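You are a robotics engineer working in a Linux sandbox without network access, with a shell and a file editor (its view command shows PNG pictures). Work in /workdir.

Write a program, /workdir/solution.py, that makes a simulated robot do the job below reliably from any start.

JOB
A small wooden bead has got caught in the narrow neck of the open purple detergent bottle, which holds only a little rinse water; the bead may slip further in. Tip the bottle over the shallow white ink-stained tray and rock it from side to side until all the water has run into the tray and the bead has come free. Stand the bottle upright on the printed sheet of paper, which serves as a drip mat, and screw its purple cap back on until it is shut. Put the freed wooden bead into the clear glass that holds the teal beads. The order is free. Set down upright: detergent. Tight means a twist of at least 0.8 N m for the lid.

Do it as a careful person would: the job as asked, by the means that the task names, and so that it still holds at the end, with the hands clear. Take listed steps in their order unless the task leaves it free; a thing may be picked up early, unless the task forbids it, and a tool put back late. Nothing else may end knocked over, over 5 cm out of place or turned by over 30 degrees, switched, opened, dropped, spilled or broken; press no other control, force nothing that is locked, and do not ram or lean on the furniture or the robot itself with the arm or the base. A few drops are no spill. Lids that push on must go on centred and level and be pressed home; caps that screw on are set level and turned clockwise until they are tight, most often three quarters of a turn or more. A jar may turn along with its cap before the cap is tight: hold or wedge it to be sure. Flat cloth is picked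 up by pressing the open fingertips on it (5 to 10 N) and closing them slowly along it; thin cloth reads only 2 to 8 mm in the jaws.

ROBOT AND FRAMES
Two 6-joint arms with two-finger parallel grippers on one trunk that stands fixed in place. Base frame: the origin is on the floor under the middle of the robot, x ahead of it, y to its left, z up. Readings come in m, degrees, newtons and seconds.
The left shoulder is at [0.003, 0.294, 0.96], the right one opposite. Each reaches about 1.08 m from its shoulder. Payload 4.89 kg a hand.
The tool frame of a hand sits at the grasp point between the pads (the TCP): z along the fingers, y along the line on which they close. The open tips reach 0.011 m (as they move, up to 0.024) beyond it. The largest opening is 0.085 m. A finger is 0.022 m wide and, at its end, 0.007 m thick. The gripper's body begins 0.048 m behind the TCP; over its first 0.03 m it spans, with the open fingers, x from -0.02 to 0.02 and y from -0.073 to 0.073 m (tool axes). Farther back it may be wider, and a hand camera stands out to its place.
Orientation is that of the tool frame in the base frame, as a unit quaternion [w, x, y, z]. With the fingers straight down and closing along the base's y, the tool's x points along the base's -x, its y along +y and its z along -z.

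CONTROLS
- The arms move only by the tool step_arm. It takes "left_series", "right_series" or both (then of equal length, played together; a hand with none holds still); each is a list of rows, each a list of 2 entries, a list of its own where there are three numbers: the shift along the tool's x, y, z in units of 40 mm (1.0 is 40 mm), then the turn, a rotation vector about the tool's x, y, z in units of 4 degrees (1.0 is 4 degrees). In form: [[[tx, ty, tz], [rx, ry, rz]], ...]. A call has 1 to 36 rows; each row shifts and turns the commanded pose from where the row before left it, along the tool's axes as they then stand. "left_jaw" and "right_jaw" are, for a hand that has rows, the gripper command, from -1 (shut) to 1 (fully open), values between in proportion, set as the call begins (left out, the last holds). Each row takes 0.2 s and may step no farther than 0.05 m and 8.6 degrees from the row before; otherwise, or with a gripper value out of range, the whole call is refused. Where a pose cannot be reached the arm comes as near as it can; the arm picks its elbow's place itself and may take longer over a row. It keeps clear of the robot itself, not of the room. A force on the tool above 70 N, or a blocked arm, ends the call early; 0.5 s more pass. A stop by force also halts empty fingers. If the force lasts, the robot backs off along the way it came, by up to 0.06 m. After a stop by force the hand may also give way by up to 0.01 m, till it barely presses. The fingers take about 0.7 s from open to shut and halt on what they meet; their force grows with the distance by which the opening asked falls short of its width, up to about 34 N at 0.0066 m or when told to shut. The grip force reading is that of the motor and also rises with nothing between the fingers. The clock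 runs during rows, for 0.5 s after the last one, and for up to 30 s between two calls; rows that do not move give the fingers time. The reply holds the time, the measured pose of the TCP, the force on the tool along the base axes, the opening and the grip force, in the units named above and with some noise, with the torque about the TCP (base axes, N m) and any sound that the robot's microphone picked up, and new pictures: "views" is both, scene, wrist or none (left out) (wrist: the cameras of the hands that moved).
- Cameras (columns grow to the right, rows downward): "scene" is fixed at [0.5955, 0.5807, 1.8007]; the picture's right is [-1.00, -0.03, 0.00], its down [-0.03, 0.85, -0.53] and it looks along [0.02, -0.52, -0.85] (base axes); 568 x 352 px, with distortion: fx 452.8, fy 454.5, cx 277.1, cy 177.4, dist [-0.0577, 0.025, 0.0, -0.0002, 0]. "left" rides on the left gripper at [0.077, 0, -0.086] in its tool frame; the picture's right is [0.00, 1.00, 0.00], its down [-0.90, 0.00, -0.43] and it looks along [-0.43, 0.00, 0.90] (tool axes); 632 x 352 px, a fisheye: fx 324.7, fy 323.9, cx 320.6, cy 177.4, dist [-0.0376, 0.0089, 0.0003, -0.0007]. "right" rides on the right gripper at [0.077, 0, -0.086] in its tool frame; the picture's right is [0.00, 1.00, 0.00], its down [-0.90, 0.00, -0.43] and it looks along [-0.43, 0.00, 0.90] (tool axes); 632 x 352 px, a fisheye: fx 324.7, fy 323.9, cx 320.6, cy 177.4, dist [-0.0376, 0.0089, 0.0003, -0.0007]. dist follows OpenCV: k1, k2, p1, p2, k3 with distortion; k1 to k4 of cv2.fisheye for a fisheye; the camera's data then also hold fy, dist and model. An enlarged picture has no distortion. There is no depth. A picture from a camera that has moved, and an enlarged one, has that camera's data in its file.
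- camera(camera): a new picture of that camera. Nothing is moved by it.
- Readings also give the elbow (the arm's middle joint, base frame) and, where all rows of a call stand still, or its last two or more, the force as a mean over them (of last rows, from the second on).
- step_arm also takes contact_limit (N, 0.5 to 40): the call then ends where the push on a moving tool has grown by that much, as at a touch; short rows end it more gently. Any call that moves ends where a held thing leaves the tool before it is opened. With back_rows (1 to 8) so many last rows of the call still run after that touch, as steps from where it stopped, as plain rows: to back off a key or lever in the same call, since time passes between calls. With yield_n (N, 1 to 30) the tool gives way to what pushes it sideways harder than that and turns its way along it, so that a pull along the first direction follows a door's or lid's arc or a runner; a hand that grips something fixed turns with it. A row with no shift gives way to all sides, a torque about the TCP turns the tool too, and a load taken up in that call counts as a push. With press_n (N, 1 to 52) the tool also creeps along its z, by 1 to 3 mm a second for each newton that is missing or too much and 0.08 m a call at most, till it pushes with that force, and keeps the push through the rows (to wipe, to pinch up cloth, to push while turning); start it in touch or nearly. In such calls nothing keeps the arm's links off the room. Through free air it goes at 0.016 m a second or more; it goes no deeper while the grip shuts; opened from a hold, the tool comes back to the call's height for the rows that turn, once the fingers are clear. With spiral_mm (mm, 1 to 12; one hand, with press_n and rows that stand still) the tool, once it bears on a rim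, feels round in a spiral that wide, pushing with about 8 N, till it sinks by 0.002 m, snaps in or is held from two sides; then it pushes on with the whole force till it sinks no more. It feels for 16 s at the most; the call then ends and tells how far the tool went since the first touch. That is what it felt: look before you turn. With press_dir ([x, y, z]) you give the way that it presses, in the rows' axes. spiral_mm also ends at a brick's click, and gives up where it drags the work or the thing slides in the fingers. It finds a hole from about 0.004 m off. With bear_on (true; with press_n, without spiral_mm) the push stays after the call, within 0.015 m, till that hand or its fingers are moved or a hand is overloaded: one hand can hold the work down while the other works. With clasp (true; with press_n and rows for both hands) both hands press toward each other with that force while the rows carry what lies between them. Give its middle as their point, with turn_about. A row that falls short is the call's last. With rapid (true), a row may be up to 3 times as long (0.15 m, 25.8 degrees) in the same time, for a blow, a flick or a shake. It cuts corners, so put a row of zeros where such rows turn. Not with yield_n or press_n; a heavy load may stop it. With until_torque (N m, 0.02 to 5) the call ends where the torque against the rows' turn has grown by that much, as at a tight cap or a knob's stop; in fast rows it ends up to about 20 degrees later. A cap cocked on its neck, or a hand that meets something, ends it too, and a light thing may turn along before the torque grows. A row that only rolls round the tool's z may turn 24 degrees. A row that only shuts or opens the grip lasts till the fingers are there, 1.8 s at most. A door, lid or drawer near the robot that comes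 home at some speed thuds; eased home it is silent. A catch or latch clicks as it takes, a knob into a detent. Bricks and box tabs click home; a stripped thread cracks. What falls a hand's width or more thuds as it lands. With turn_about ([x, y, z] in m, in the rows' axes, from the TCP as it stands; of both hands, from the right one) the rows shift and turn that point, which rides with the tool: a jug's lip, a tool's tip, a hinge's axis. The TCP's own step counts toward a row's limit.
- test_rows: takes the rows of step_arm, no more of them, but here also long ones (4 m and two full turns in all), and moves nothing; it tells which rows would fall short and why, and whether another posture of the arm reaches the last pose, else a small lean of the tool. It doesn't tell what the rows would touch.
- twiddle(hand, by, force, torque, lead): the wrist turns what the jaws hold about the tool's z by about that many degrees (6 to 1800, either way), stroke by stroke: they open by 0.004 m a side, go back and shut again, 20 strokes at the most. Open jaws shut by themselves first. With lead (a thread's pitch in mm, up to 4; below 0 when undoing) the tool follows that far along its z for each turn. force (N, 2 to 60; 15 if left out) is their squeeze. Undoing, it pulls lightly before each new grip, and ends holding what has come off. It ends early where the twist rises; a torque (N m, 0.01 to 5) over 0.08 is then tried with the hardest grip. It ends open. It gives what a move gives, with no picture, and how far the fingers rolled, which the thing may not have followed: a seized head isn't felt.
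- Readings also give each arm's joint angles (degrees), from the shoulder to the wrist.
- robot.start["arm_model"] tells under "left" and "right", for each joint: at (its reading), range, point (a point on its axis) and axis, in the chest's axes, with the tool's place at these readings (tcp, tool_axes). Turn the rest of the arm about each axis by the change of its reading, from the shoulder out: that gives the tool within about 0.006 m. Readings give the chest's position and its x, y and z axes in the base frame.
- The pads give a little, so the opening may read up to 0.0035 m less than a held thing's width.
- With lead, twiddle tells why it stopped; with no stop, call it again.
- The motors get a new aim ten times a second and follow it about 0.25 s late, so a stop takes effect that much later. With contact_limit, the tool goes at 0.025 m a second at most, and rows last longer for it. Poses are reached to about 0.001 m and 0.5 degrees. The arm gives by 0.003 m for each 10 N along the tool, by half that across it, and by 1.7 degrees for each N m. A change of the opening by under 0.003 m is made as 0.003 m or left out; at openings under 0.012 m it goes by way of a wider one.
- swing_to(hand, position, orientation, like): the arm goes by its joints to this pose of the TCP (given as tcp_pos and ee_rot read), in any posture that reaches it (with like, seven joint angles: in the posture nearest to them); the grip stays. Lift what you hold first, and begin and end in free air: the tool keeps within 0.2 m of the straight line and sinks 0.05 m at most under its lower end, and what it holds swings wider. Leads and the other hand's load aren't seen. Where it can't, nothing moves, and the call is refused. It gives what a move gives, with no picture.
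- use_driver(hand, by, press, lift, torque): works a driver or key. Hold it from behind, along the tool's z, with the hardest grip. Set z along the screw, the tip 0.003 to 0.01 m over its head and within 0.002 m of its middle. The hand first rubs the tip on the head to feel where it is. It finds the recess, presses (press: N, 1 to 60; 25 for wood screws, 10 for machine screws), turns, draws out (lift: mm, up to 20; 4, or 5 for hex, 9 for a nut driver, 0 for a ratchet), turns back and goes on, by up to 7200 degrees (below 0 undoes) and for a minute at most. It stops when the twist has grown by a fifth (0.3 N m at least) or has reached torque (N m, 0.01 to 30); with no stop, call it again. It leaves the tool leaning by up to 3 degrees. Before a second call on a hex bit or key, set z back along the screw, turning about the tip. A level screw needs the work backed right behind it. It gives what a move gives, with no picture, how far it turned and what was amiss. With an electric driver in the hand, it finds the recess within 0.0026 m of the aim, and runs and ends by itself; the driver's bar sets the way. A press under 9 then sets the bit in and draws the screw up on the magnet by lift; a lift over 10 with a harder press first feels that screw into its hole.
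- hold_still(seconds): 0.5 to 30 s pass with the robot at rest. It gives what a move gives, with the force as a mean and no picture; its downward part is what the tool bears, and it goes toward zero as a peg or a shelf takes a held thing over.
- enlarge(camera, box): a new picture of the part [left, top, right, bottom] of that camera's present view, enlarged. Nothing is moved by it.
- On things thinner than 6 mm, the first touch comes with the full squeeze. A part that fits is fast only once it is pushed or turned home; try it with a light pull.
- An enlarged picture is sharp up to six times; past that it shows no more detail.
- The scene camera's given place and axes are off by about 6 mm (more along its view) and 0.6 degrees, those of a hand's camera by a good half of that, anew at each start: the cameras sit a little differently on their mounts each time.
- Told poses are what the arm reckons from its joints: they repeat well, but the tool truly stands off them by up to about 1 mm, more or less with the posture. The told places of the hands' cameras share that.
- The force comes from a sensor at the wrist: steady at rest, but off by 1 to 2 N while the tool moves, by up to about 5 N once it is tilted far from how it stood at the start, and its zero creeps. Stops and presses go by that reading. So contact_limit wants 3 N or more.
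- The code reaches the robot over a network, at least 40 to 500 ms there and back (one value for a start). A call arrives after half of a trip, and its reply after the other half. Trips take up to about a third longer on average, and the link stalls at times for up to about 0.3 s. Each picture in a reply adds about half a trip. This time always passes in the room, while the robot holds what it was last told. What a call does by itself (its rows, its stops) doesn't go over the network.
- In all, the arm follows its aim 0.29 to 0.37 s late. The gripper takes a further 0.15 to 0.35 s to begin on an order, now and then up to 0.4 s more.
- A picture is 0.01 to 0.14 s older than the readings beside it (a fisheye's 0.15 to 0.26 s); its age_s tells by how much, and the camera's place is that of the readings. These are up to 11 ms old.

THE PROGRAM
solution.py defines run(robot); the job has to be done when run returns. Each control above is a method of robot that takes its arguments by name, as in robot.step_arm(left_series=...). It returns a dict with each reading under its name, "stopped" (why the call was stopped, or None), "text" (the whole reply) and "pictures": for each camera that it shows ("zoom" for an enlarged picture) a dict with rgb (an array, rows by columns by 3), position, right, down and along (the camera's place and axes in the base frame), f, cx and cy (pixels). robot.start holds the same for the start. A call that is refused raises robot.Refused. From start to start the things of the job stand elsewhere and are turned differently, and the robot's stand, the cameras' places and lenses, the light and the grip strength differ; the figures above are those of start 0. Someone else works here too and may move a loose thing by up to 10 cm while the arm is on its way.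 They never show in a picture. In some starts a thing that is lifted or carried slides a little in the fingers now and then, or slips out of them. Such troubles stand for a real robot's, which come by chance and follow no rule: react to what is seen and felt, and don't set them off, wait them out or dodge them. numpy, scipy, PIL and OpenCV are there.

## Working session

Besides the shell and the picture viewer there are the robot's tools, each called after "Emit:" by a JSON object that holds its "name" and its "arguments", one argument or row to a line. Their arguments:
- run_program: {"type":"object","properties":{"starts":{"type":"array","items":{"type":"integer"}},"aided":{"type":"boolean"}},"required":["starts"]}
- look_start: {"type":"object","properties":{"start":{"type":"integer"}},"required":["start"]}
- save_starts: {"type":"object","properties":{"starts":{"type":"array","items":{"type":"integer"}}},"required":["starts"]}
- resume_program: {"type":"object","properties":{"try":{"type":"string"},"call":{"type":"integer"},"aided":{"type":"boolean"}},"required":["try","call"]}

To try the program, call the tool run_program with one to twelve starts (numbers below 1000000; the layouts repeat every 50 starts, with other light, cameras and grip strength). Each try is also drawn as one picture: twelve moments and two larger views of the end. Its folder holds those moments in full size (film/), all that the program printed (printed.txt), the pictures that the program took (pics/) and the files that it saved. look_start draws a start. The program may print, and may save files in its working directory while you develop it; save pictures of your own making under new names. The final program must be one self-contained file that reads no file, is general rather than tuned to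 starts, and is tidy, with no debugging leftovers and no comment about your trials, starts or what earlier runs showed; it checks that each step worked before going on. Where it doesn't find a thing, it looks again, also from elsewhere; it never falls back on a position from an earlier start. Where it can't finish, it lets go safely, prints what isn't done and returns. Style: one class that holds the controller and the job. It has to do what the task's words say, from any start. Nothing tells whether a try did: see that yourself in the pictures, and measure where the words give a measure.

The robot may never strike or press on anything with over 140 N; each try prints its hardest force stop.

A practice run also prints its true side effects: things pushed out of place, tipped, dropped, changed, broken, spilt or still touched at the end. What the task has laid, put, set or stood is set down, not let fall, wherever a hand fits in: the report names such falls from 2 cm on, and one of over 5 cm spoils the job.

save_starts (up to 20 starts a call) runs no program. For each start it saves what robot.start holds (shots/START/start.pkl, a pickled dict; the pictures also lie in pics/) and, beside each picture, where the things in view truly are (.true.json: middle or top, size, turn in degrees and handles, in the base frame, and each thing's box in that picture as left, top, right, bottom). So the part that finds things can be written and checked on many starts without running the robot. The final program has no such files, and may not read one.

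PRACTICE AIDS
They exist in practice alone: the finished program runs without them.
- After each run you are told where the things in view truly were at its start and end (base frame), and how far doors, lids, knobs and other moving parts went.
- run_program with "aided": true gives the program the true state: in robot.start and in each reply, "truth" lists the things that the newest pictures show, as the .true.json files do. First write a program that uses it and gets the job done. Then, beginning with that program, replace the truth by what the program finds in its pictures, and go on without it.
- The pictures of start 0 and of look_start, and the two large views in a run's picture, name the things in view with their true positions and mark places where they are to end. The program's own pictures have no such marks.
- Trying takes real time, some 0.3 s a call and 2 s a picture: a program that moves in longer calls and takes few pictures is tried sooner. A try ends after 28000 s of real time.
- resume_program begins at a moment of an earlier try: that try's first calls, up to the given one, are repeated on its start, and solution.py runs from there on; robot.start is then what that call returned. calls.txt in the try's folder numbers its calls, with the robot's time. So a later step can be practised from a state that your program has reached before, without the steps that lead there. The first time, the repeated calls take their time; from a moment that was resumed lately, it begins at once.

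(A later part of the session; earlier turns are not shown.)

```bash
cd /workdir; cat src/a_geometry.py; cat src/dev.sh src/final.sh
```

```text
"""Empty the detergent bottle into the tray, cap it, stand it on the paper, and put the bead into the glass.

The right hand holds the bottle by its handle. The left hand turns the bottle by its neck where the handle
faces away, screws the cap on and moves the bead. Poses are 4 x 4 matrices; lengths are m, angles degrees.
"""
import contextlib
import itertools

import cv2
import numpy as np
from scipy import ndimage, optimize
from scipy.spatial.transform import Rotation

# ---------------------------------------------------------------- sizes of the things

DESK_Z = 0.74
RIM_Z, RIM_R, SPOUT_Z = 0.25, 0.025, 0.283      # the bottle's rim, and the height at which its neck ends
HANDLE_X, HANDLE_Z, HANDLE_WIDTH = 0.07, 0.157, 0.024
NECK_WIDTH = 0.052
CAP_R, CAP_H, CAP_GRIP_Z, CAP_SHUT_Z = 0.029, 0.04, 0.026, 0.247
TRAY_HALF, TRAY_CORNER, TRAY_H, TRAY_FLOOR = (0.07, 0.05), 0.02, 0.016, 0.004
GLASS_R, GLASS_H, GLASS_FILL = 0.04, 0.092, 0.018
PAPER_HALF = (0.14, 0.108)
BEAD_R = 0.009
OPEN = 0.085

# Blocks with rounded upright edges in each thing's own frame: x0, x1, y0, y1, z0, z1, corner radius.
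# The desk's frame lies at its front left corner, x along the front edge; the bottle's x points to its handle.
BLOCKS = {
    'desk': [(0, 1.6, 0, 0.8, -0.1, 0, 0)],
    'furniture': [(0.395, 1.25, 0.397, 0.8, 0, 0.14, 0),        # monitor riser
                  (0.58, 1.25, 0.435, 0.8, 0, 0.16, 0),         # monitor foot
                  (0.305, 1.4, 0.513, 0.8, 0, 1.0, 0),          # monitor
                  (0.08, 0.295, 0.455, 0.8, 0, 0.1, 0),         # box
                  (1.08, 1.6, 0.2, 0.8, 0, 0.8, 0),             # lamp
                  (0.7, 1.6, -1.3, -0.5, -0.7, 0.25, 0),        # chair
                  (-1.4, -0.05, 0.165, 0.8, -0.1, 0.03, 0),     # side table
                  (-1.2, -0.52, 0.22, 0.58, 0, 0.36, 0),        # sewing machine
                  (-1.4, 1.6, 0.78, 0.9, 0, 1.5, 0)],           # wall
    'robot': [(-0.16, 0.16, -0.58, 0.58, 0, 0.8, 0), (-0.14, -0.05, -0.04, 0.04, 0.8, 2.0, 0)],
    'bottle': [(-0.083, 0.083, -0.046, 0.046, 0, 0.115, 0.03), (-0.083, 0.03, -0.046, 0.046, 0, 0.225, 0.03),
               (0, 0.08, -0.013, 0.013, 0, 0.22, 0.01), (-0.03, 0.03, -0.03, 0.03, 0, 0.292, 0.03)],
    'cap': [(-CAP_R, CAP_R, -CAP_R, CAP_R, 0, CAP_H, CAP_R)],
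    'tray': [(-TRAY_HALF[0], TRAY_HALF[0], -TRAY_HALF[1], TRAY_HALF[1], 0, TRAY_H, TRAY_CORNER)],
    'glass': [(-GLASS_R, GLASS_R, -GLASS_R, GLASS_R, 0, GLASS_H, GLASS_R)],
}

# ---------------------------------------------------------------- poses


def shifted(x=0.0, y=0.0, z=0.0):
    offset = np.stack(np.broadcast_arrays(x, y, z), -1)
    pose = np.tile(np.eye(4), offset.shape[:-1] + (1, 1))
    pose[..., :3, 3] = offset
    return pose


def turned(axis, degrees):
    angle = np.radians(degrees)
    i, j = {'x': (1, 2), 'y': (2, 0), 'z': (0, 1)}[axis]
    pose = np.tile(np.eye(4), np.shape(angle) + (1, 1))
    pose[..., i, i] = pose[..., j, j] = np.cos(angle)
    pose[..., j, i], pose[..., i, j] = np.sin(angle), -np.sin(angle)
    return pose


def standing(x, y, yaw=0.0, lift=0.0):
    """Pose of a thing that stands on the desk, or hangs upright above it."""
    return shifted(x, y, DESK_Z + lift) @ turned('z', yaw)


def pointing(heading, pitch):
    """Tool orientation: the fingers point along heading, pitched down, with the camera above or beyond them."""
    return turned('z', heading) @ turned('y', np.add(pitch, 90)) @ turned('z', 180)


def apply(pose, points):
    return np.asarray(points, float) @ np.swapaxes(pose[..., :3, :3], -1, -2) + pose[..., None, :3, 3]


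def place(pose):
    return pose[..., :3, 3]


def yaw_of(pose):
    return np.degrees(np.arctan2(pose[..., 1, 0], pose[..., 0, 0]))


def upright(pose):
    return pose[..., 2, 2] > 0.7


def wrapped(degrees):
    return (degrees + 180) % 360 - 180


def unit(vector):
    return vector / np.linalg.norm(vector, axis=-1, keepdims=True)


def grid(*axes):
    """All combinations of the given values, as one flat array for each axis."""
    return [values.ravel() for values in np.meshgrid(*axes, indexing='ij')]


def between(first, last, share):
    """Poses on the straight way from first to last."""
    share = np.asarray(share)[..., None]
    turn = Rotation.from_matrix(first[:3, :3].T @ last[..., :3, :3]).as_rotvec()
    poses = shifted(*(place(first) + share * (place(last) - place(first))).T)
    poses[..., :3, :3] = first[:3, :3] @ Rotation.from_rotvec(share * turn).as_matrix()
    return poses


def turn_between(first, last):
    return np.degrees(Rotation.from_matrix(first[:3, :3].T @ last[..., :3, :3]).magnitude())


def steps_of(path):
    """Shift (m) and rotation vector (degrees) from each pose to the next, in the axes of the former."""
    steps = np.linalg.inv(path[:-1]) @ path[1:]
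    return place(steps), Rotation.from_matrix(steps[:, :3, :3]).as_rotvec(degrees=True)


def oval(x0, x1, half_y, z, power=2.0, count=24):
    """Points on a level superellipse."""
    angle = np.linspace(0, 2 * np.pi, count, endpoint=False)
    x, y = (np.sign(wave) * np.abs(wave) ** (2 / power) for wave in (np.cos(angle), np.sin(angle)))
    return np.stack([(x0 + x1) / 2 + x * (x1 - x0) / 2, y * half_y, np.full(count, z)], 1)


def circle(radius, z, count=24):
    return oval(-radius, radius, radius, z, count=count)


def beside(blocks, points):
    """Signed level distance from each point to each block."""
    x0, x1, y0, y1, _, _, corner = np.transpose(blocks)
    x = np.abs(points[..., 0, None] - (x0 + x1) / 2) - (x1 - x0) / 2 + corner
    y = np.abs(points[..., 1, None] - (y0 + y1) / 2) - (y1 - y0) / 2 + corner
    return np.hypot(np.maximum(x, 0), np.maximum(y, 0)) + np.minimum(np.maximum(x, y), 0) - corner


def distance_to(blocks, points):
    """Signed distance from each point to the nearest of some blocks."""
    z0, z1 = np.transpose(blocks)[4:6]
    side, z = beside(blocks, points), np.abs(points[..., 2, None] - (z0 + z1) / 2) - (z1 - z0) / 2
    return (np.hypot(np.maximum(side, 0), np.maximum(z, 0)) + np.minimum(np.maximum(side, z), 0)).min(-1)


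def lift_over(blocks, centres, radii):
    """How far each ball has to rise to lie on top of the blocks below it."""
    square = radii[:, None] ** 2 - np.maximum(beside(blocks, centres), 0) ** 2
    lift = np.transpose(blocks)[5] + np.sqrt(np.maximum(square, 0)) - centres[..., 2, None]
    return np.where(square > 0, lift, -np.inf).max(-1)


# Points on the skin of the things that are carried.
SKINS = {
    'bottle': np.concatenate(
        [oval(-0.083, 0.083, 0.046, z, 3.5, 16) for z in (0, 0.05, 0.1)]
        + [oval(-0.083, 0.03, 0.046, z, 3.5, 12) for z in (0.145, 0.19)]
        + [circle(0.035, 0.224, 8), circle(0.028, 0.255, 8), circle(0.028, SPOUT_Z, 12), [(0.078, 0, 0.21)]]),
    'cap': np.concatenate([circle(CAP_R, z, 8) for z in (0, CAP_H)]),
    'bead': np.zeros((1, 3)),
}

# ---------------------------------------------------------------- the arms (the left mirrors the right)

OTHER = {'left': 'right', 'right': 'left'}
MIRROR = {'left': np.diag([1.0, -1, 1, 1]), 'right': np.eye(4)}
SHOULDER = np.array([0.06, -0.42, 0.96])
UPPER_ARM, FOREARM, WRIST_SIDE, WRIST_OUT, TOOL_LENGTH = 0.425, 0.392, 0.134, 0.1, 0.242
JOINT_LOW = np.array([-168, -93, 9, -65, -160, -174.5])
JOINT_HIGH = np.array([168, 110, 163, 272, 160, 174.5])
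WRIST_SIGN = {'left': 1, 'right': -1}       # the right wrist works folded up, which keeps it off the desk
CAMERA = np.array([[0, -0.9026, -0.4305, 0.077], [1, 0, 0, 0], [0, -0.4305, 0.9026, -0.086], [0, 0, 0, 1]])

# Balls (x, y, z, radius) that cover the links, in the frames of the upper arm, forearm, wrist and tool.
LINK_BALLS = [np.array(balls) for balls in (
    [(0, 0, 0, 0.08)] + [(0, 0.138, z, 0.072) for z in np.linspace(0, UPPER_ARM, 6)],
    [(0, 0.03, 0, 0.07)] + [(0, 0.007, z, 0.052) for z in np.linspace(0.07, FOREARM, 6)],
    [(0, -0.15, 0, 0.052), (0, -0.07, 0, 0.047), (-0.018, 0, 0, 0.052), (0.04, 0, 0, 0.047)],
    [(0, 0, -0.26, 0.052), (0, 0, -0.21, 0.048), (0, 0, -0.165, 0.046), (0, 0, -0.12, 0.044),
     (0.075, -0.016, -0.095, 0.028), (0.075, 0.016, -0.095, 0.028), (-0.04, 0, -0.09, 0.028)])]
LONG_LINKS, BEFORE_HAND, BEFORE_FINGERS = 14, 20, 25        # counts of balls from the shoulder on


def link_frames(hand, joints):
    """Frames of the upper arm, forearm, wrist and tool."""
    q = np.moveaxis(joints, -1, 0)
    upper = shifted(*SHOULDER) @ turned('z', q[0]) @ turned('y', q[1])
    fore = upper @ shifted(z=UPPER_ARM) @ turned('y', q[2])
    wrist = fore @ shifted(0, WRIST_SIDE, FOREARM) @ turned('y', -q[3])
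    tool = wrist @ shifted(WRIST_OUT) @ turned('x', -q[4] - 90) @ turned('z', q[5] + 180) @ shifted(z=TOOL_LENGTH)
    return [MIRROR[hand] @ frame for frame in (upper, fore, wrist, tool @ MIRROR[hand])]


def joints_for(hand, pose):
    """Joint angles that put the tool at pose; NaN where it is out of reach."""
    pose = MIRROR[hand] @ pose @ MIRROR[hand]
    tool_x, tool_z = pose[..., :3, 0], pose[..., :3, 2]
    wrist = place(pose) - TOOL_LENGTH * tool_z - SHOULDER
    with np.errstate(invalid='ignore', divide='ignore'):
        q1 = np.arctan2(wrist[..., 1], wrist[..., 0]) - np.arcsin(WRIST_SIDE / np.hypot(wrist[..., 0], wrist[..., 1]))
        ahead = np.stack([np.cos(q1), np.sin(q1), 0 * q1], -1)
        aside = np.cross([0, 0, 1], ahead)
        q5 = WRIST_SIGN[hand] * np.arccos(np.clip((tool_z * aside).sum(-1), -1, 1))
        out = np.cross(tool_z, aside) / np.sin(q5)[..., None]
        joint = wrist - WRIST_OUT * out
        reach, height = (joint * ahead).sum(-1), joint[..., 2]
        q3 = np.arccos((reach ** 2 + height ** 2 - UPPER_ARM ** 2 - FOREARM ** 2) / (2 * UPPER_ARM * FOREARM))
        q2 = np.arctan2(reach, height) - np.arctan2(FOREARM * np.sin(q3), UPPER_ARM + FOREARM * np.cos(q3))
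        q4 = (q2 + q3 - np.arctan2(-out[..., 2], (out * ahead).sum(-1)) + 1.3) % (2 * np.pi) - 1.3
        q6 = np.arctan2(-(np.cross(out, tool_x) * tool_z).sum(-1), -(out * tool_x).sum(-1))
    return np.degrees(np.stack([q1, q2, q3, q4, q5, q6], -1))


def allowed(joints, spare=4):
    """Whether the joints stay by spare degrees within their ranges and away from a stretched wrist."""
    return ((joints > JOINT_LOW + spare) & (joints < JOINT_HIGH - spare)).all(-1) & (np.abs(joints[..., 4]) > 15 + spare)


def finger_balls(opening):
    side = [(0, opening / 2 + 0.003, 0.006, 0.013), (0, opening / 2 + 0.012, -0.022, 0.018),
            (0, 0.042 + 0.12 * opening, -0.055, 0.024)]
    return np.concatenate([side, np.multiply(side, (1, -1, 1, 1)), [(0, 0, -0.08, 0.038)]])


def arm_balls(hand, joints, opening):
    """Centres and radii of the balls that cover an arm, from the shoulder to the fingers."""
    frames = link_frames(hand, joints)
    groups = list(zip(frames, LINK_BALLS)) + [(frames[3], finger_balls(opening))]
    return (np.concatenate([apply(frame, balls[:, :3]) for frame, balls in groups], -2),
            np.concatenate([balls[:, 3] for _, balls in groups]))


def gaps(centres, radii, other_centres, other_radii):
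    """For each ball, the gap to the nearest of the other balls."""
    square = ((centres ** 2).sum(-1)[..., None] + (other_centres ** 2).sum(-1)[..., None, :]
              - 2 * centres @ np.swapaxes(other_centres, -1, -2))
    return (np.sqrt(np.maximum(square, 0)) - other_radii).min(-1) - radii


cd /workdir/src; cat a_geometry.py b_vision.py c_control.py e_job.py z_dev.py > ../solution.py
cd /workdir/src; cat a_geometry.py b_vision.py c_control.py e_job.py > ../solution.py
```

```bash
cd /workdir; cat src/b_vision.py
```

```text
# ---------------------------------------------------------------- pictures


def lens(picture, angle):
    """How far from the middle of a fisheye picture a ray shows, in focal lengths."""
    return angle * np.polyval([*picture['dist'][::-1], 1], angle ** 2)


def rays_through(picture, rows, columns):
    x, y = (columns - picture['cx']) / picture['f'], (rows - picture['cy']) / picture['fy']
    aside, angles = np.hypot(x, y) + 1e-9, np.linspace(0, 1.6, 400)
    angle = np.interp(aside, lens(picture, angles), angles)
    return np.stack([x * np.sin(angle) / aside, y * np.sin(angle) / aside, np.cos(angle)], -1) @ picture['axes']


def pixels_of(picture, points):
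    """Rows and columns at which points show."""
    x, y, z = np.moveaxis((points - picture['position']) @ picture['axes'].T, -1, 0)
    aside = np.hypot(x, y) + 1e-9
    scale = lens(picture, np.minimum(np.arctan2(aside, z), 1.6)) / aside
    return [picture['cy'] + picture['fy'] * y * scale, picture['cx'] + picture['f'] * x * scale]


def tone_at(picture, tone, points):
    """One of a picture's tones where the points show in it; NaN outside the picture."""
    return ndimage.map_coordinates(picture[tone], pixels_of(picture, points), order=1, cval=np.nan)


def prepared(picture):
    """Adds to a picture its tones (logarithms of colour ratios) and the rays along the outline of what is purple."""
    picture = dict(picture, axes=np.array([picture[key] for key in ('right', 'down', 'along')]))
    smooth = cv2.GaussianBlur(picture['rgb'].astype(np.float32), (0, 0), 0.8)
    red, green, blue = np.moveaxis(np.log(smooth + 6), -1, 0)
    light, warm, pink = np.log(smooth.mean(-1) + 6), red - blue, (red + blue) / 2 - green
    purple = ndimage.binary_opening((pink > 0.25) & (blue - green > 0.4) & (blue > 3.4))
    other = ((light > 4.3) & (pink < 0.12)) | ((warm > 0.4) & (red > 3.8))
    unclear = ndimage.binary_dilation(purple | (light < 3.9), iterations=2)
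    outline = np.nonzero(ndimage.binary_dilation(purple) & ~ndimage.binary_erosion(purple, border_value=1))
    tan = np.maximum(warm, np.percentile(warm[light >= np.percentile(light, 70)], 30) + 0.12)
    ink = cv2.GaussianBlur(cv2.morphologyEx(light, cv2.MORPH_BLACKHAT, np.ones((7, 7), np.uint8)), (0, 0), 2)
    warm, pink, ink = np.where(unclear, np.nan, [warm, pink, ink])
    return dict(picture, light=light, red=red, teal=green - red, tan=tan, warm=warm, pink=pink, ink=ink,
                purple=purple.astype(np.float32) - other,
                rays=rays_through(picture, *outline), sharp=ndimage.binary_dilation(other, iterations=3)[outline])


# ---------------------------------------------------------------- things told by the contrast along their edges

LEVERS = {'desk': 0.6, 'paper': 0.12, 'tray': 0.06}      # a turn of 1 radian moves their edges about so far


def rim_of(half, corner, z, count):
    """Points round a rounded rectangle, and the outward direction at each."""
    toward = oval(-half[0], half[0], half[1], 0, 2.0, count)
    toward /= np.abs(toward[:, :2] / half).max(1, keepdims=True)
    core = np.clip(toward, [corner - half[0], corner - half[1], 0], [half[0] - corner, half[1] - corner, 0])
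    outward = unit(toward - core)
    return core + corner * outward + (0, 0, z), outward


def contrasts(name, gap):
    """Pairs of points on a thing: (tone, full contrast, points that have more of it, points that have less)."""
    if name == 'fingers':
        corners = np.array([(-0.011, 0, -0.024), (-0.011, 0, 0.0105), (0.011, 0, 0.0105), (0.011, 0.0065, 0.0105),
                            (0.011, 0.0065, 0.003)]) + (0, OPEN / 2, 0)
        edge = np.concatenate([np.linspace(a, b, 8)[1:-1] for a, b in zip(corners, corners[1:])])
        outward = gap / 3 * np.repeat([(-0.7, -0.7, 0), (0, -0.8, 0.6), (0.5, 0, 0.8), (0.4, 0.9, 0)], 6, 0)
        return [('red', 0.8, (edge + outward) * side, (edge - outward) * side) for side in ((1, 1, 1), (1, -1, 1))]
    if name == 'desk':
        edge = np.array([(x, 0, 0) for x in np.linspace(0.05, 0.9, 24)] + [(0, y, 0) for y in np.linspace(0.05, 0.5, 24)])
        inward = np.repeat([(0, gap, 0), (gap, 0, 0)], 24, 0)
        return [('light', 0.5, edge + inward, edge - inward)]
    if name == 'tray':
        edge, outward = rim_of(TRAY_HALF, TRAY_CORNER, TRAY_H, 28)
        pairs = [('warm', 0.06, edge - (0.001 + gap) * outward, edge + gap * outward)]
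        rim = edge - 0.002 * outward
        return pairs + [('light', 0.1, rim, rim + side * outward) for side in (-0.004, 0.004) if gap < 0.005]
    if name == 'paper':
        edge, outward = rim_of(PAPER_HALF, 0.005, 0, 48)
        text, blank = rim_of((0.054, 0.08), 0.005, 0, 24)
        text += (0.055, 0.008, 0)
        return [('pink', 0.02, edge - (gap + 0.003) * outward, edge + (gap + 0.003) * outward),
                ('ink', 0.01, text - (gap + 0.006) * blank, text + (gap + 0.008) * blank)]
    if name == 'glass':
        rim = circle(GLASS_R - 0.001, GLASS_H)
        return [('teal', 0.2, circle(0.019, 0.014), circle(0.036 + gap, 0.014)),
                *[('light', 0.2, circle(GLASS_R - 0.001 + side, GLASS_H), rim) for side in (-0.005, 0.005)]]
    inner, outer = circle(max(BEAD_R - 0.0005 - gap, 0.002), 0, 16), circle(BEAD_R + 0.0005 + gap, 0, 16)
    return [('tan', 0.2, inner, outer), ('warm', 0.3, inner, outer)]


def contrast_scores(name, pictures, poses, gap):
    """For each picture and pose, from -1 to 1, how well the thing's contrasts show."""
    scores = [[np.nan_to_num(np.tanh((tone_at(picture, tone, apply(poses, more))
                                      - tone_at(picture, tone, apply(poses, less))) / full)).mean(-1)
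               for picture in pictures] for tone, full, more, less in contrasts(name, gap)]
    return np.min(scores, 0) if name in ('fingers', 'paper') else np.mean(scores, 0)


def match(name, pictures, poses, step):
    """The pose at which a thing's contrasts show best, and its score; the search starts from poses a step apart."""
    thirds = np.array([-1, 0, 1]) / 3
    x, y, z, yaw = grid(thirds, thirds, thirds if name == 'fingers' else [0],
                        np.degrees(thirds / LEVERS[name]) if name in LEVERS else [0])
    while True:
        scores = contrast_scores(name, pictures, poses, max(step, 0.0015)).sum(0)
        poses = poses[np.argsort(-scores)[:int(step * 20000)]]
        if step < 0.001:
            return poses[0], contrast_scores(name, pictures, poses[0], 0.003).max()
        poses = (poses[:, None] @ shifted(x * step, y * step, z * step) @ turned('z', yaw * step)).reshape(-1, 4, 4)
        step /= 3


# ---------------------------------------------------------------- purple things, told by their outline

# Level sections of the bottle (z, x0, x1, half width, power of the superellipse), and its handle's middle line.
BOTTLE_SECTIONS = np.array([(0, -0.08, 0.081, 0.045, 2.8), (0.191, -0.08, 0.081, 0.045, 3),
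                            (0.207, -0.063, 0.05, 0.039, 2.7), (0.212, -0.053, 0.033, 0.036, 2.7),
                            (0.226, -0.0335, 0.0335, 0.0345, 2.5), (0.237, -0.026, 0.026, 0.0265, 2)])
HANDLE_LINE = np.array([(0.0675, 0, 0.105), (0.0665, 0, 0.192), (0.0585, 0, 0.2035), (0.03, 0, 0.213)])
HEIGHTS = {'bottle': RIM_Z, 'cap': CAP_H}
INSIDES = {'bottle': np.concatenate([oval(-0.075, 0.015, 0.038, z, count=6) for z in (0.11, 0.15, 0.19)] + [
    [(x, 0, z) for x in (-0.075, 0.075) for z in (0.004, 0.05, 0.1)], HANDLE_LINE, circle(0.025, 0.225, 4)]),
    'cap': np.concatenate([circle(CAP_R - 0.006, z, 8) for z in (0.006, CAP_H - 0.006)])}
# The ways in which they lie when they have fallen, with their middles over the origin.
LYING = {'bottle': np.array([shifted(z=half) @ turned(axis, side) @ shifted(z=-RIM_Z / 2)
                             for axis, half in (('x', 0.046), ('y', 0.083)) for side in (90, -90)]),
         'cap': shifted(z=[CAP_R]) @ turned('x', 90) @ shifted(z=-CAP_H / 2)}
# How far a fit may shift a thing along, and turn it about, x, y and z: of the room, or of the tool that holds it.
ON_DESK = {'bottle': (0.05, 0.05, 0, 0, 0, 30), 'cap': (0.05, 0.05, 0, 0, 0, 0)}
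FALLEN = (0.05, 0.05, 0.002, 2, 2, 30)
IN_HAND = {'bottle': (0.008, 0.001, 0.008, 8, 8, 4), 'cap': (0.006, 0.0005, 0.003, 1, 3, 0)}


def middle_of(name, pose):
    return place(pose @ shifted(z=HEIGHTS.get(name, 0) / 2))


def depth(name, points):
    """About how far points lie outside the visible skin of the bottle or the cap; negative inside."""
    x, y, z = np.moveaxis(points, -1, 0)
    ends = np.maximum(-z, z - HEIGHTS[name])
    if name == 'cap':
        side = np.hypot(x, y) - CAP_R
        return np.maximum(np.maximum(side, ends), 0.707 * (side + z - CAP_H + 0.004))
    x0, x1, half, power = (np.interp(z, BOTTLE_SECTIONS[:, 0], column) for column in BOTTLE_SECTIONS.T[1:])
    off = x - (x0 + x1) / 2
    side = np.hypot(off, y) * (1 - (np.abs(2 * off / (x1 - x0)) ** power + np.abs(y / half) ** power + 1e-12) ** (-1 / power))
    notch = np.minimum(x - 0.0225, np.minimum(z - 0.1115, 0.21 - z))
    result = np.maximum(np.maximum(side, ends), notch)
    for start, way in zip(HANDLE_LINE, np.diff(HANDLE_LINE, axis=0)):
        share = np.clip((points - start) @ way / (way @ way), 0, 1)
        result = np.minimum(result, np.linalg.norm(points - start - share[..., None] * way, axis=-1) - 0.011)
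    return result


def passing(name, pose, eyes, rays):
    """In a thing's frame: where each ray comes nearest to it or goes deepest, and where it first meets it."""
    eyes, rays = apply(np.linalg.inv(pose), eyes), rays @ pose[:3, :3]
    each = np.arange(len(rays))
    middle = eyes + rays * (((0, 0, HEIGHTS[name] / 2) - eyes) * rays).sum(1, keepdims=True)
    points = middle[:, None] + rays[:, None] * np.linspace(-1, 1, 41)[:, None] * (HEIGHTS[name] / 2 + 0.025)
    depths = depth(name, points)
    first = points[each, (depths <= np.maximum(depths.min(1, keepdims=True), 0)).argmax(1)]
    points = points[each, depths.argmin(1), None] + rays[:, None] * np.linspace(-0.005, 0.005, 11)[:, None]
    return points[each, depth(name, points).argmin(1)], first


def outline_near(name, pose, pictures, others, reach, count):
    """Eyes, rays and sharpness of the purple outline within reach of a thing, without that of the other things."""
    parts = []
    for picture in pictures:
        rays, sharp = picture['rays'], picture['sharp']
        eyes = np.broadcast_to(picture['position'], rays.shape)
        ahead = rays @ (middle_of(name, pose) - picture['position']) > 0
        keep = ahead & (depth(name, passing(name, pose, eyes, rays)[0]) < reach)
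        for other, other_pose in others.items():
            keep &= depth(other, passing(other, other_pose, eyes, rays)[0]) > 0.005
        chosen = np.flatnonzero(keep)[::keep.sum() // count | 1]
        parts.append((eyes[chosen], rays[chosen], sharp[chosen]))
    return [np.concatenate(part) for part in zip(*parts)]


def misses(name, pose, outline):
    """Where and by how much the rays of an outline pass a thing (below 0: go through it), and which of them count.

    A ray that borders on something dark, on the label or on the mouth only has to hit the thing; the others graze it.
    """
    eyes, rays, sharp = outline
    points, first = passing(name, pose, eyes, rays)
    mouth = (np.hypot(*first.T[:2]) < 0.0235) & (first[:, 2] > 0.24)
    label = (np.abs(first - (0, 0, 0.046)) < (0.072, 1, 0.042)).all(1) & (name == 'bottle')
    miss = depth(name, points)
    return points, miss, (sharp & ~mouth & ~label) | (miss > 0)


def fit_outline(name, pose, tool, outline, widths=(0.016, 0.008, 0.004, 0.002)):
    """Moves a thing on the desk, or in the tool, till it fits an outline; tells its pose and the share that agrees."""
    pivot = np.linalg.inv(pose) @ (standing(*middle_of(name, pose)[:2]) if tool is None else tool)
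    freedom = IN_HAND[name] if tool is not None else ON_DESK[name] if upright(pose) else FALLEN
    freedom, moved = np.concatenate([freedom[:3], np.radians(freedom[3:])]) + 1e-6, np.zeros(6)
    for width in np.repeat(widths, 3):
        points, miss, counts = misses(name, pose, outline)
        slope = depth(name, points[:, None] + 0.002 * np.eye(3)) - depth(name, points[:, None] - 0.002 * np.eye(3))
        along = outline[1] @ pose[:3, :3]
        normal = unit(slope - along * (slope * along).sum(1, keepdims=True) + 1e-9) @ pivot[:3, :3]
        change = np.concatenate([normal, np.cross(apply(np.linalg.inv(pivot), points), normal)], 1)
        weighted = change.T * counts / (1 + (miss / width) ** 2) ** 2 / (4 * width) ** 2
        step = np.linalg.solve(weighted @ change + np.diag(freedom ** -2), weighted @ miss - moved / freedom ** 2)
        move = shifted(*step[:3])
        move[:3, :3] = Rotation.from_rotvec(step[3:]).as_matrix()
        pose, moved = pose @ pivot @ move @ np.linalg.inv(pivot), moved + step
    grazes = np.abs(miss) < 0.003
    return pose, grazes.sum() / max((counts | grazes).sum(), 0.6 * len(miss), 30)


def likeliest(pictures, guesses):
    """The few among many guesses at the bottle's pose whose silhouettes cover the most purple and the least else."""
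    covers = np.zeros(len(guesses))
    for picture in pictures:
        tone = picture['purple'][::4, ::4] - 0.1
        rows, columns = pixels_of(picture, apply(guesses, SKINS['bottle'] * (1, 1, RIM_Z / SPOUT_Z)))
        for index, corners in enumerate((np.stack([columns, rows], -1) / 4).round().astype(np.int32)):
            silhouette = cv2.fillConvexPoly(np.zeros(tone.shape, np.uint8), cv2.convexHull(corners), 1)
            covers[index] += (tone * silhouette).sum()
    return guesses[np.argsort(-covers)[:6]]


def purple_scores(name, pictures, poses, others):
    """For each picture and pose, from -1 to 1, how purple the thing's place is; 0 where another explains it."""
    scores = np.array([np.nan_to_num(tone_at(picture, 'purple', apply(poses, INSIDES[name]))).mean(-1)
                       for picture in pictures])
    for picture, row in zip(pictures, scores):
        for other, other_pose in others.items():
            rays = unit(middle_of(name, poses[row > 0]) - picture['position'])
            eyes = np.broadcast_to(picture['position'], rays.shape)
            row[row > 0] *= depth(other, passing(other, other_pose, eyes, rays)[0]) > 0.005
    return scores


def fit_purple(name, pictures, guesses, others, tool=None):
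    """The pose of the bottle or the cap that fits best, starting from some guesses, and its score."""
    outline = outline_near(name, guesses[0], pictures, others, 0.04 if tool is None and upright(np.array(guesses)).all() else 0.15, 200)
    pose, _ = max((fit_outline(name, guess, tool, outline) for guess in guesses), key=lambda fit: fit[1])
    outline = outline_near(name, pose, pictures, others, 0.025 if tool is None else 0.15, 400)
    return fit_outline(name, pose, tool, outline, (0.004, 0.002))
```

```bash
cd /workdir; cat src/c_control.py
```

```text
# ---------------------------------------------------------------- the controller and the job

STILL = [[0, 0, 0], [0, 0, 0]]
STANDOFF = 0.09
CARRY_LIFT, FALLEN_LIFT = 0.02, 0.08
BEAD_OPENING = 0.03
FINGERTIPS = np.transpose(grid((-0.011, 0.011), (-0.0215, 0.0215), [0.0228]))       # their corners, opened for the bead
HANDLE_GRIP = shifted(HANDLE_X, 0, HANDLE_Z) @ pointing(180, 5)     # the tool in the bottle's frame
SLIDES = np.array([turned('y', pitch) @ shifted(along) @ turned('x', twist)       # of a thing, in the tool's axes
                   for pitch in range(-36, 37, 12) for along in np.arange(-3, 4) * 0.015 for twist in range(-45, 46, 15)])
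SURVEY = {'left': shifted(0.44, 0.12, 1.25) @ pointing(45, 52),
          'right': shifted(0.55, -0.35, 1.17) @ pointing(28, 28)}
PARK = {'left': shifted(0.42, 0.36, 1.15) @ pointing(180, 90), 'right': SURVEY['right']}
CAP_GRIPS = shifted(z=CAP_GRIP_Z) @ pointing(np.arange(0, 360, 15), 90)
CAP_FLIP = shifted(z=CAP_H) @ turned('y', 180)      # the cap looks the same either way up
ABOVE_NECK = shifted(z=SPOUT_Z + 0.06) @ pointing(0, 90)
WOUND_BACK, TIGHT = 165, 1.0        # the last joint's angle at which screwing begins, and the twist (N m) that ends it
FAR = shifted(z=10)
BEAD_ROLL, POUR_ROLL, ROCK_SWING = 112, 167, 8
ROLLS = np.linspace(0, POUR_ROLL, 31)

# For each thing: the step of the search over the desk, the turns that are tried, and the score that shows it is there.
SEARCHES = {'bottle': (0.02, np.arange(0, 360, 45), 0.42), 'cap': (0.01, [0], 0.5),
            'tray': (0.01, np.arange(0, 180, 10), 0.38), 'paper': (0.018, np.arange(0, 360, 9), 0.4),
            'glass': (0.006, [0], 0.5), 'bead': (0.005, [0], 0.6)}
NEARBY, ANYWHERE = 0.13, 1.3


class Job:
    def __init__(self, robot):
        self.robot = robot
        self.now = robot.start
        self.at = {'robot': np.eye(4)}                  # where the things that stand were last seen
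        self.held = {'left': None, 'right': None}       # name of the held thing, and the tool's pose in its frame
        self.mounts = dict.fromkeys(OTHER, (0.5, place(CAMERA) @ CAMERA[:3, :3]))       # score, offset from the TCP
        self.fallen = set()                             # things that may have ceased to stand upright
        self.emptied = self.capped = False
        self.random = np.random.default_rng(0)

    # ------------------------------------------------------------ readings and moves

    def call(self, control, **arguments):
        try:
            reply = getattr(self.robot, control)(**arguments)
        except self.robot.Refused as refusal:
            raise RuntimeError(f'{control} was refused ({refusal})') from refusal
        if 'left_tcp_pos' in reply:
            self.now = reply
        return reply

    def tool(self, hand):
        pose = shifted(*self.now[hand + '_tcp_pos'])
        pose[:3, :3] = Rotation.from_quat(np.roll(self.now[hand + '_ee_rot'], -1)).as_matrix()
        return pose

    def joints(self, hand):
        return np.delete(self.now[hand + '_joint angles'], 2)

    def opening(self, hand):
        return self.now[hand + '_grip_width']

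    def holds(self, hand):
        return self.opening(hand) > 0.01

    def held_pose(self, hand):
        return self.tool(hand) @ np.linalg.inv(self.held[hand][1])

    def pose_of(self, name):
        """Where a thing is, be it held or standing; None if that is not known."""
        for hand, held in self.held.items():
            if held and held[0] == name:
                return self.held_pose(hand)
        if name == 'cap' and self.capped:
            return self.pose_of('bottle') @ shifted(z=CAP_SHUT_Z)
        return self.at.get(name)

    def play(self, hand, rows, **options):
        """Runs rows; tells why they were stopped, or None."""
        return self.call('step_arm', **{hand + '_series': rows}, **options)['stopped']

    def set_jaws(self, hand, opening):
        self.play(hand, [STILL] * 5, **{hand + '_jaw': 2 * opening / OPEN - 1})

    def follow(self, hand, path, pace=1.0, **options):
        """Runs along a path of tool poses, easing in and out; tells why it was stopped, or None."""
        path = np.concatenate([[self.tool(hand)], path])
        shifts, turns = steps_of(path)
        effort = np.maximum(np.linalg.norm(shifts, axis=1) / 0.04, np.linalg.norm(turns, axis=1) / 7.5) / pace
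        done = np.concatenate([[0], np.cumsum(effort + 1e-9)])
        calls = int(np.ceil(1.5 * done[-1] / 34))
        time = np.linspace(0, 1, max(2, int(np.ceil(1.5 * done[-1] / calls))) + 1)[1:]
        for part in range(calls):
            index = np.interp((part + time ** 2 * (3 - 2 * time)) / calls * done[-1], done, np.arange(len(done)))
            whole = np.minimum(index.astype(int), len(path) - 2)
            aims = [between(path[i], path[i + 1], share) for i, share in zip(whole, index - whole)]
            shifts, turns = steps_of(np.array([self.tool(hand), *aims]))
            rows = [[(shift / 0.04).tolist(), (turn / 4).tolist()] for shift, turn in zip(shifts, turns)]
            stopped = self.play(hand, rows + [STILL], **options)
            if stopped:
                return stopped
            if np.linalg.norm(place(self.tool(hand)) - place(aims[-1])) > 0.012:
                return 'fell short'
        return None

    def move(self, hand, path, pace=1.0, **options):
        stopped = self.follow(hand, path, pace, **options)
        if stopped:
            raise RuntimeError(f'the {hand} arm was stopped ({stopped})')

    def touch_down(self, hand, depth, force=4.0):
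        """Lowers the hand slowly by depth at most; tells whether it met something."""
        rows = [[(self.tool(hand)[2, :3] * -0.002 / 0.04).tolist(), [0, 0, 0]]] * min(36, int(np.ceil(depth / 0.002)))
        return bool(self.play(hand, rows, contact_limit=force))

    # ------------------------------------------------------------ planning

    def over_desk(self, points):
        """How far points lie within the desk's front and left edges."""
        return apply(np.linalg.inv(self.at['desk']), points)[..., :2].min(-1)

    def room_around(self, hand, centres, radii, ignore=(), things=None, other=None):
        """Gap from each ball to the things, and to the other arm in the postures given (else as it stands)."""
        room = np.ones(centres.shape[:-1])
        for name, pose in {**self.at, **(things or {})}.items():
            if name in BLOCKS and name not in ignore:
                room = np.minimum(room, distance_to(BLOCKS[name], apply(np.linalg.inv(pose), centres)) - radii)
        other = self.joints(OTHER[hand])[None] if other is None else other
        if len(other):
            held = self.held[OTHER[hand]]
            far, far_radii = self.body(OTHER[hand], other, OPEN, held if held and held[0] not in ignore else None)
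            room = np.minimum(room, gaps(centres, radii, far.reshape(-1, 3), np.tile(far_radii, len(other))))
        return room

    @staticmethod
    def body(hand, joints, opening, held):
        centres, radii = arm_balls(hand, joints, opening)
        if held:
            skin = apply(link_frames(hand, joints)[3] @ np.linalg.inv(held[1]), SKINS[held[0]])
            centres, radii = np.concatenate([centres, skin], -2), np.concatenate([radii, np.zeros(skin.shape[-2])])
        return centres, radii

    def room(self, hand, poses, touch=(), opening=None, held=None, spare=4, **world):
        """The clearance of an arm at each tool pose, -1 out of reach. The fingers may meet the things in touch."""
        joints = joints_for(hand, poses)
        able = allowed(joints, spare)
        result = np.full(able.shape, -1.0)
        if able.any():
            held = self.held[hand] if held is None else held
            centres, radii = self.body(hand, joints[able], self.opening(hand) if opening is None else opening, held)
            own = (held[0],) if held else ()
            load = BEFORE_FINGERS + len(finger_balls(0))
            parts = [(slice(BEFORE_FINGERS), own), (slice(BEFORE_FINGERS, load), (*own, *touch)),
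                     (slice(load, None), (*own, *touch, 'desk'))]
            rooms = [self.room_around(hand, centres[:, part], radii[part], ignore, **world) for part, ignore in parts]
            rooms.append(0.015 + gaps(centres[:, BEFORE_HAND:], radii[BEFORE_HAND:],
                                      centres[:, :LONG_LINKS], radii[:LONG_LINKS]))
            result[able] = np.concatenate(rooms, 1).min(1)
        return result

    def room_along(self, hand, path, spare, **terms):
        joints = joints_for(hand, path)
        if not allowed(joints, spare).all() or np.abs(np.diff(joints, axis=0)).max() > 30:
            return np.full(len(path), -1.0)
        return self.room(hand, path, spare=spare, **terms)

    def route(self, hand, start, goal, poses_of, bend, margin=0.03, tries=150, **terms):
        """A clear path between two states: the straight one, else the shortest of some curved ones, else None."""
        ends = self.room(hand, poses_of(np.array([start, goal])), spare=0, **terms) - 0.003
        t = np.linspace(0, 1, 48)[:, None]
        needed = np.minimum(margin, np.minimum(ends[0] + 0.2 * t ** 2, ends[1] + 0.2 * (1 - t) ** 2))[:, 0]
        found = []
        for count in range(tries if ends[0] > -0.03 and ends[1] > 0 else 0):
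            first, second = (bend() * min(1.0, count / 40) for _ in range(2))
            path = poses_of(start + t * (goal - start) + 3 * t * (1 - t) * ((1 - t) * first + t * second))
            if (self.room_along(hand, path, 0, **terms) >= needed).all():
                found.append(path)
                if count == 0 or len(found) == 4:
                    break
        return min(found, key=lambda path: np.linalg.norm(steps_of(path)[0], axis=1).sum()
                   + bool(self.held[hand]) * 5 * max(0, 0.08 - self.over_desk(place(path)).min()), default=None)

    def free_route(self, hand, goal):
        return self.route(hand, joints_for(hand, self.tool(hand)), joints_for(hand, goal),
                          lambda joints: link_frames(hand, joints)[3],
                          lambda: self.random.normal((0, -25, 0, 0, 0, 0), (20, 20, 25, 25, 20, 30)), tries=300)

    def carry_route(self, hand, held, start, goal, **terms):
        """A path that takes a held thing from one pose to another, as low as it can."""
        def poses_of(states):
            x, y, z, yaw, share = states.T
            poses = between(start, goal, share)
            poses[:, :3, :3] = turned('z', yaw)[:, :3, :3] @ poses[:, :3, :3]
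            return shifted(x, y, z) @ poses @ held[1]

        return self.route(hand, np.zeros(5), np.eye(5)[4], poses_of,
                          lambda: self.random.uniform((-0.2, -0.2, 0, -40, 0), (0.1, 0.2, 0.25, 40, 0)),
                          margin=0.02 if upright(start) else 0.04, tries=80, held=held, **terms)

    def go_to_any(self, hand, poses, cost=0.0):
        """Goes through free air to the cheapest of the poses that has a clear way; tells which."""
        travel = np.abs(joints_for(hand, poses) - self.joints(hand)) @ (1, 1, 1, 0.6, 0.6, 0.3)
        for index in np.argsort(cost + travel / 100)[:8]:
            path = self.free_route(hand, poses[index])
            if path is not None:
                self.move(hand, path, 0.6 if self.held[hand] else 1.0)
                return index
        raise RuntimeError(f'the {hand} arm has no clear way')

    def park(self, hand):
        self.go_to_any(hand, PARK[hand][None])

    def approach_room(self, hand, grips, name, opening=OPEN, standoff=STANDOFF, **world):
        """Clearance for coming straight at each grip."""
        stations = [grips @ shifted(z=-standoff * share) for share in (0, 0.5, 1)]
        room = np.min([self.room(hand, poses, (name, 'desk'), opening, (), **world) for poses in stations], 0)
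        return np.where(np.abs(joints_for(hand, stations[0]) - joints_for(hand, stations[2])).max(-1) < 60, room, -1)

    def bottle_spots(self):
        """Poses in which the bottle stands free on the desk with its handle in the right hand's reach."""
        along, depth, yaw = grid(np.arange(0.16, 1.0, 0.04), np.arange(0.08, 0.34, 0.04), np.arange(150, 290, 15))
        spots = standing(*place(self.at['desk'] @ shifted(along, depth)).T[:2], yaw)
        spots = spots[allowed(joints_for('right', spots @ HANDLE_GRIP))]
        skin = apply(spots, SKINS['bottle'])
        room = np.min([self.over_desk(skin).min(1), self.room_around('right', skin, 0, ('bottle', 'desk'), other=()).min(1),
                       self.approach_room('right', spots @ HANDLE_GRIP, 'bottle', other=(), things={'bottle': FAR})], 0)
        return spots[room > 0.025], room[room > 0.025]

    def cap_spots(self):
        """Free places for the cap on the desk; those with room round them, and near to it, come first."""
        spots = self.at['desk'] @ shifted(*grid(np.arange(0.12, 0.5, 0.04), np.arange(0.1, 0.3, 0.04)))
        room = self.room_around('left', place(spots)[:, None], CAP_R, ('cap', 'desk'), other=())[:, 0]
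        cost = np.linalg.norm(place(spots) - place(self.pose_of('cap')), axis=1) - 5 * np.minimum(room, 0.1)
        return spots[room > 0.03][np.argsort(cost[room > 0.03])]

    # ------------------------------------------------------------ looking

    def look(self, *hands):
        """New pictures from the hands' cameras, whose places are checked against the open fingers that they show."""
        pictures = []
        for hand in hands:
            picture = prepared(self.call('camera', camera=hand)['pictures'][hand])
            if self.opening(hand) > OPEN - 0.001:
                guesses = self.tool(hand) @ shifted(*grid(*[np.linspace(-0.009, 0.009, 7)] * 3))
                fingers, score = match('fingers', [picture], guesses, 0.003)
                if score > self.mounts[hand][0]:
                    self.mounts[hand] = score, picture['axes'] @ (picture['position'] - place(fingers))
            pictures.append(dict(picture, position=place(self.tool(hand)) + self.mounts[hand][1] @ picture['axes']))
        return pictures

    def other_purple(self, name):
        return {other: self.pose_of(other) for other in HEIGHTS if other != name and self.pose_of(other) is not None}

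    def inside(self, name, poses):
        """Whether poses lie over the inside of the tray or the glass."""
        return beside(BLOCKS[name], place(np.linalg.inv(self.at[name]) @ poses))[..., 0] < 0

    def sighting(self, name, pictures, reach):
        """The pose on the desk, within reach of a thing's last place, at which it shows best; and its score."""
        step, turns, _ = SEARCHES[name]
        offsets = step * np.arange(-np.ceil(reach / step), np.ceil(reach / step) + 1)
        x, y, _ = middle_of(name, self.at.get(name, self.at['desk']))
        poses = standing(*grid(x + offsets, y + offsets))
        on_desk = place(np.linalg.inv(self.at['desk']) @ poses)[:, :2]
        poses = poses[((on_desk > 0.03) & (on_desk < (1.15, 0.45))).all(1)]
        if not len(poses):
            return None, 0
        if name == 'bead':
            poses[:, 2, 3] += BEAD_R + TRAY_FLOOR * self.inside('tray', poses) + GLASS_FILL * self.inside('glass', poses)
        turns = turned('z', turns)
        if name in self.fallen:
            turns = np.concatenate([turns, *(turned('z', yaw) @ LYING[name] for yaw in range(0, 360, 30))])
        poses = poses @ turns[:, None]
        if name not in HEIGHTS:
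            return match(name, pictures, poses.reshape(-1, 4, 4), step)
        others = self.other_purple(name)
        scores = np.array([purple_scores(name, pictures, alike, others).sum(0) for alike in poses])
        guesses = poses[np.arange(len(turns)), scores.argmax(1)][np.argsort(-scores.max(1))][:32]
        if name == 'bottle' and name in self.at:
            guesses = [*guesses, self.at[name]]
        if scores.max() < 0.3:
            return None, 0
        pose, score = fit_purple(name, pictures, guesses, others)
        flipped = name == 'cap' and name in self.at and pose[:3, 2] @ self.at[name][:3, 2] < -0.5
        return pose @ CAP_FLIP if flipped else pose, score

    def locate(self, name, pictures, reach=NEARBY):
        """Notes where a thing stands; tells whether the pictures show it."""
        pose, score = self.sighting(name, pictures, reach)
        if score > SEARCHES[name][2]:
            self.at[name] = pose
        return score > SEARCHES[name][2]

    def has_moved(self, name, pictures):
        """Whether a thing clearly shows at another place than before, which is then noted."""
        pose, score = self.sighting(name, pictures, NEARBY)
        moved = (score > SEARCHES[name][2] and np.linalg.norm(place(pose) - place(self.at[name])) > 0.015
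                 and (name in HEIGHTS or score > self.sighting(name, pictures, 0.001)[1] + 0.1))
        if moved:
            self.at[name] = pose
        return moved

    def look_round(self, pictures):
        """Keeps up with the small things on the desk, which the arms have to go round."""
        for name in ('tray', 'glass', 'cap'):
            if name in self.at:
                self.has_moved(name, pictures)

    def check_grip(self, hand, pictures, stands=False):
        """Notes how the held thing lies in the fingers now; tells whether the pictures show that."""
        (name, grip), enough = self.held[hand], 0.5
        pose, tool, others = self.held_pose(hand), self.tool(hand), self.other_purple(name)
        if stands:
            pose, score = fit_purple(name, pictures, [standing(*place(pose)[:2], yaw_of(pose))], others)
        else:
            pose, score = fit_purple(name, pictures, [pose], others, tool)
        if score < enough and name == 'bottle':
            slid = fit_purple(name, pictures, likeliest(pictures, tool @ SLIDES @ np.linalg.inv(grip)), others, tool)
            (pose, score), enough = slid if slid[1] > score + 0.1 else (pose, score), 0.25
        if score > enough:
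            self.held[hand] = name, np.linalg.inv(pose) @ tool
        return score > enough

    def view(self, name, target, distance, pitch, other=None, then=None, away=False):
        """Puts the left camera where it sees target, clear of the right arm's postures; with away, somewhere new."""
        heading, steep, roll, far = grid(np.arange(0, 360, 30), (45, 60, 75, 88), (0, 90, 180, 270), (1.0, 1.25))
        eyes = shifted(*target) @ pointing(heading, steep) @ shifted(z=-distance * far) @ turned('z', roll)
        poses = eyes @ turned('x', -10) @ np.linalg.inv(CAMERA)
        sight = target + (place(eyes) - target)[:, None] * np.linspace(0.15, 1, 9)[:, None]
        free = self.room_around('left', sight, 0, (name, 'desk'), other=other if then is None else then).min(1)
        cost = 100 * np.maximum(0.07 - free, 0) + np.abs(steep - pitch) / 15 + 4 * (far - 1)
        if away:
            near = np.linalg.norm(place(eyes) - place(self.tool('left') @ CAMERA), axis=1) < 0.4 * distance
            cost += 10 * near + self.random.uniform(0, 2, len(cost))
        clear = np.minimum(self.room('left', poses), self.room('left', poses, other=other)) > 0.045
        if not clear.any():
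            raise RuntimeError(f'no view of the {name}')
        self.go_to_any('left', poses[clear], cost[clear])

    def search(self, name, distance, pitch, **postures):
        """Gets a good view of a thing with the left camera, trying other sides and the whole desk if need be."""
        misses = 0 if name in self.at else 2
        for _ in range(10):
            if misses < 2:
                target, far = middle_of(name, self.at[name]), distance
            else:
                target, far = place(self.at['desk'] @ shifted(0.8 - 0.3 * ((misses - 2) % 3), 0.2)), max(distance, 0.45)
            self.view(name, target, far, pitch, away=misses > 0, **postures)
            pictures = self.look('left')
            if not self.locate(name, pictures, ANYWHERE if misses else NEARBY):
                misses += 1
            elif misses > 1 or np.linalg.norm((middle_of(name, self.at[name]) - target)[:2]) > 0.08:
                misses = 0
            else:
                return pictures
        self.fallen |= {name} & set(LYING)
        raise RuntimeError(f'the {name} is nowhere to be seen')
```

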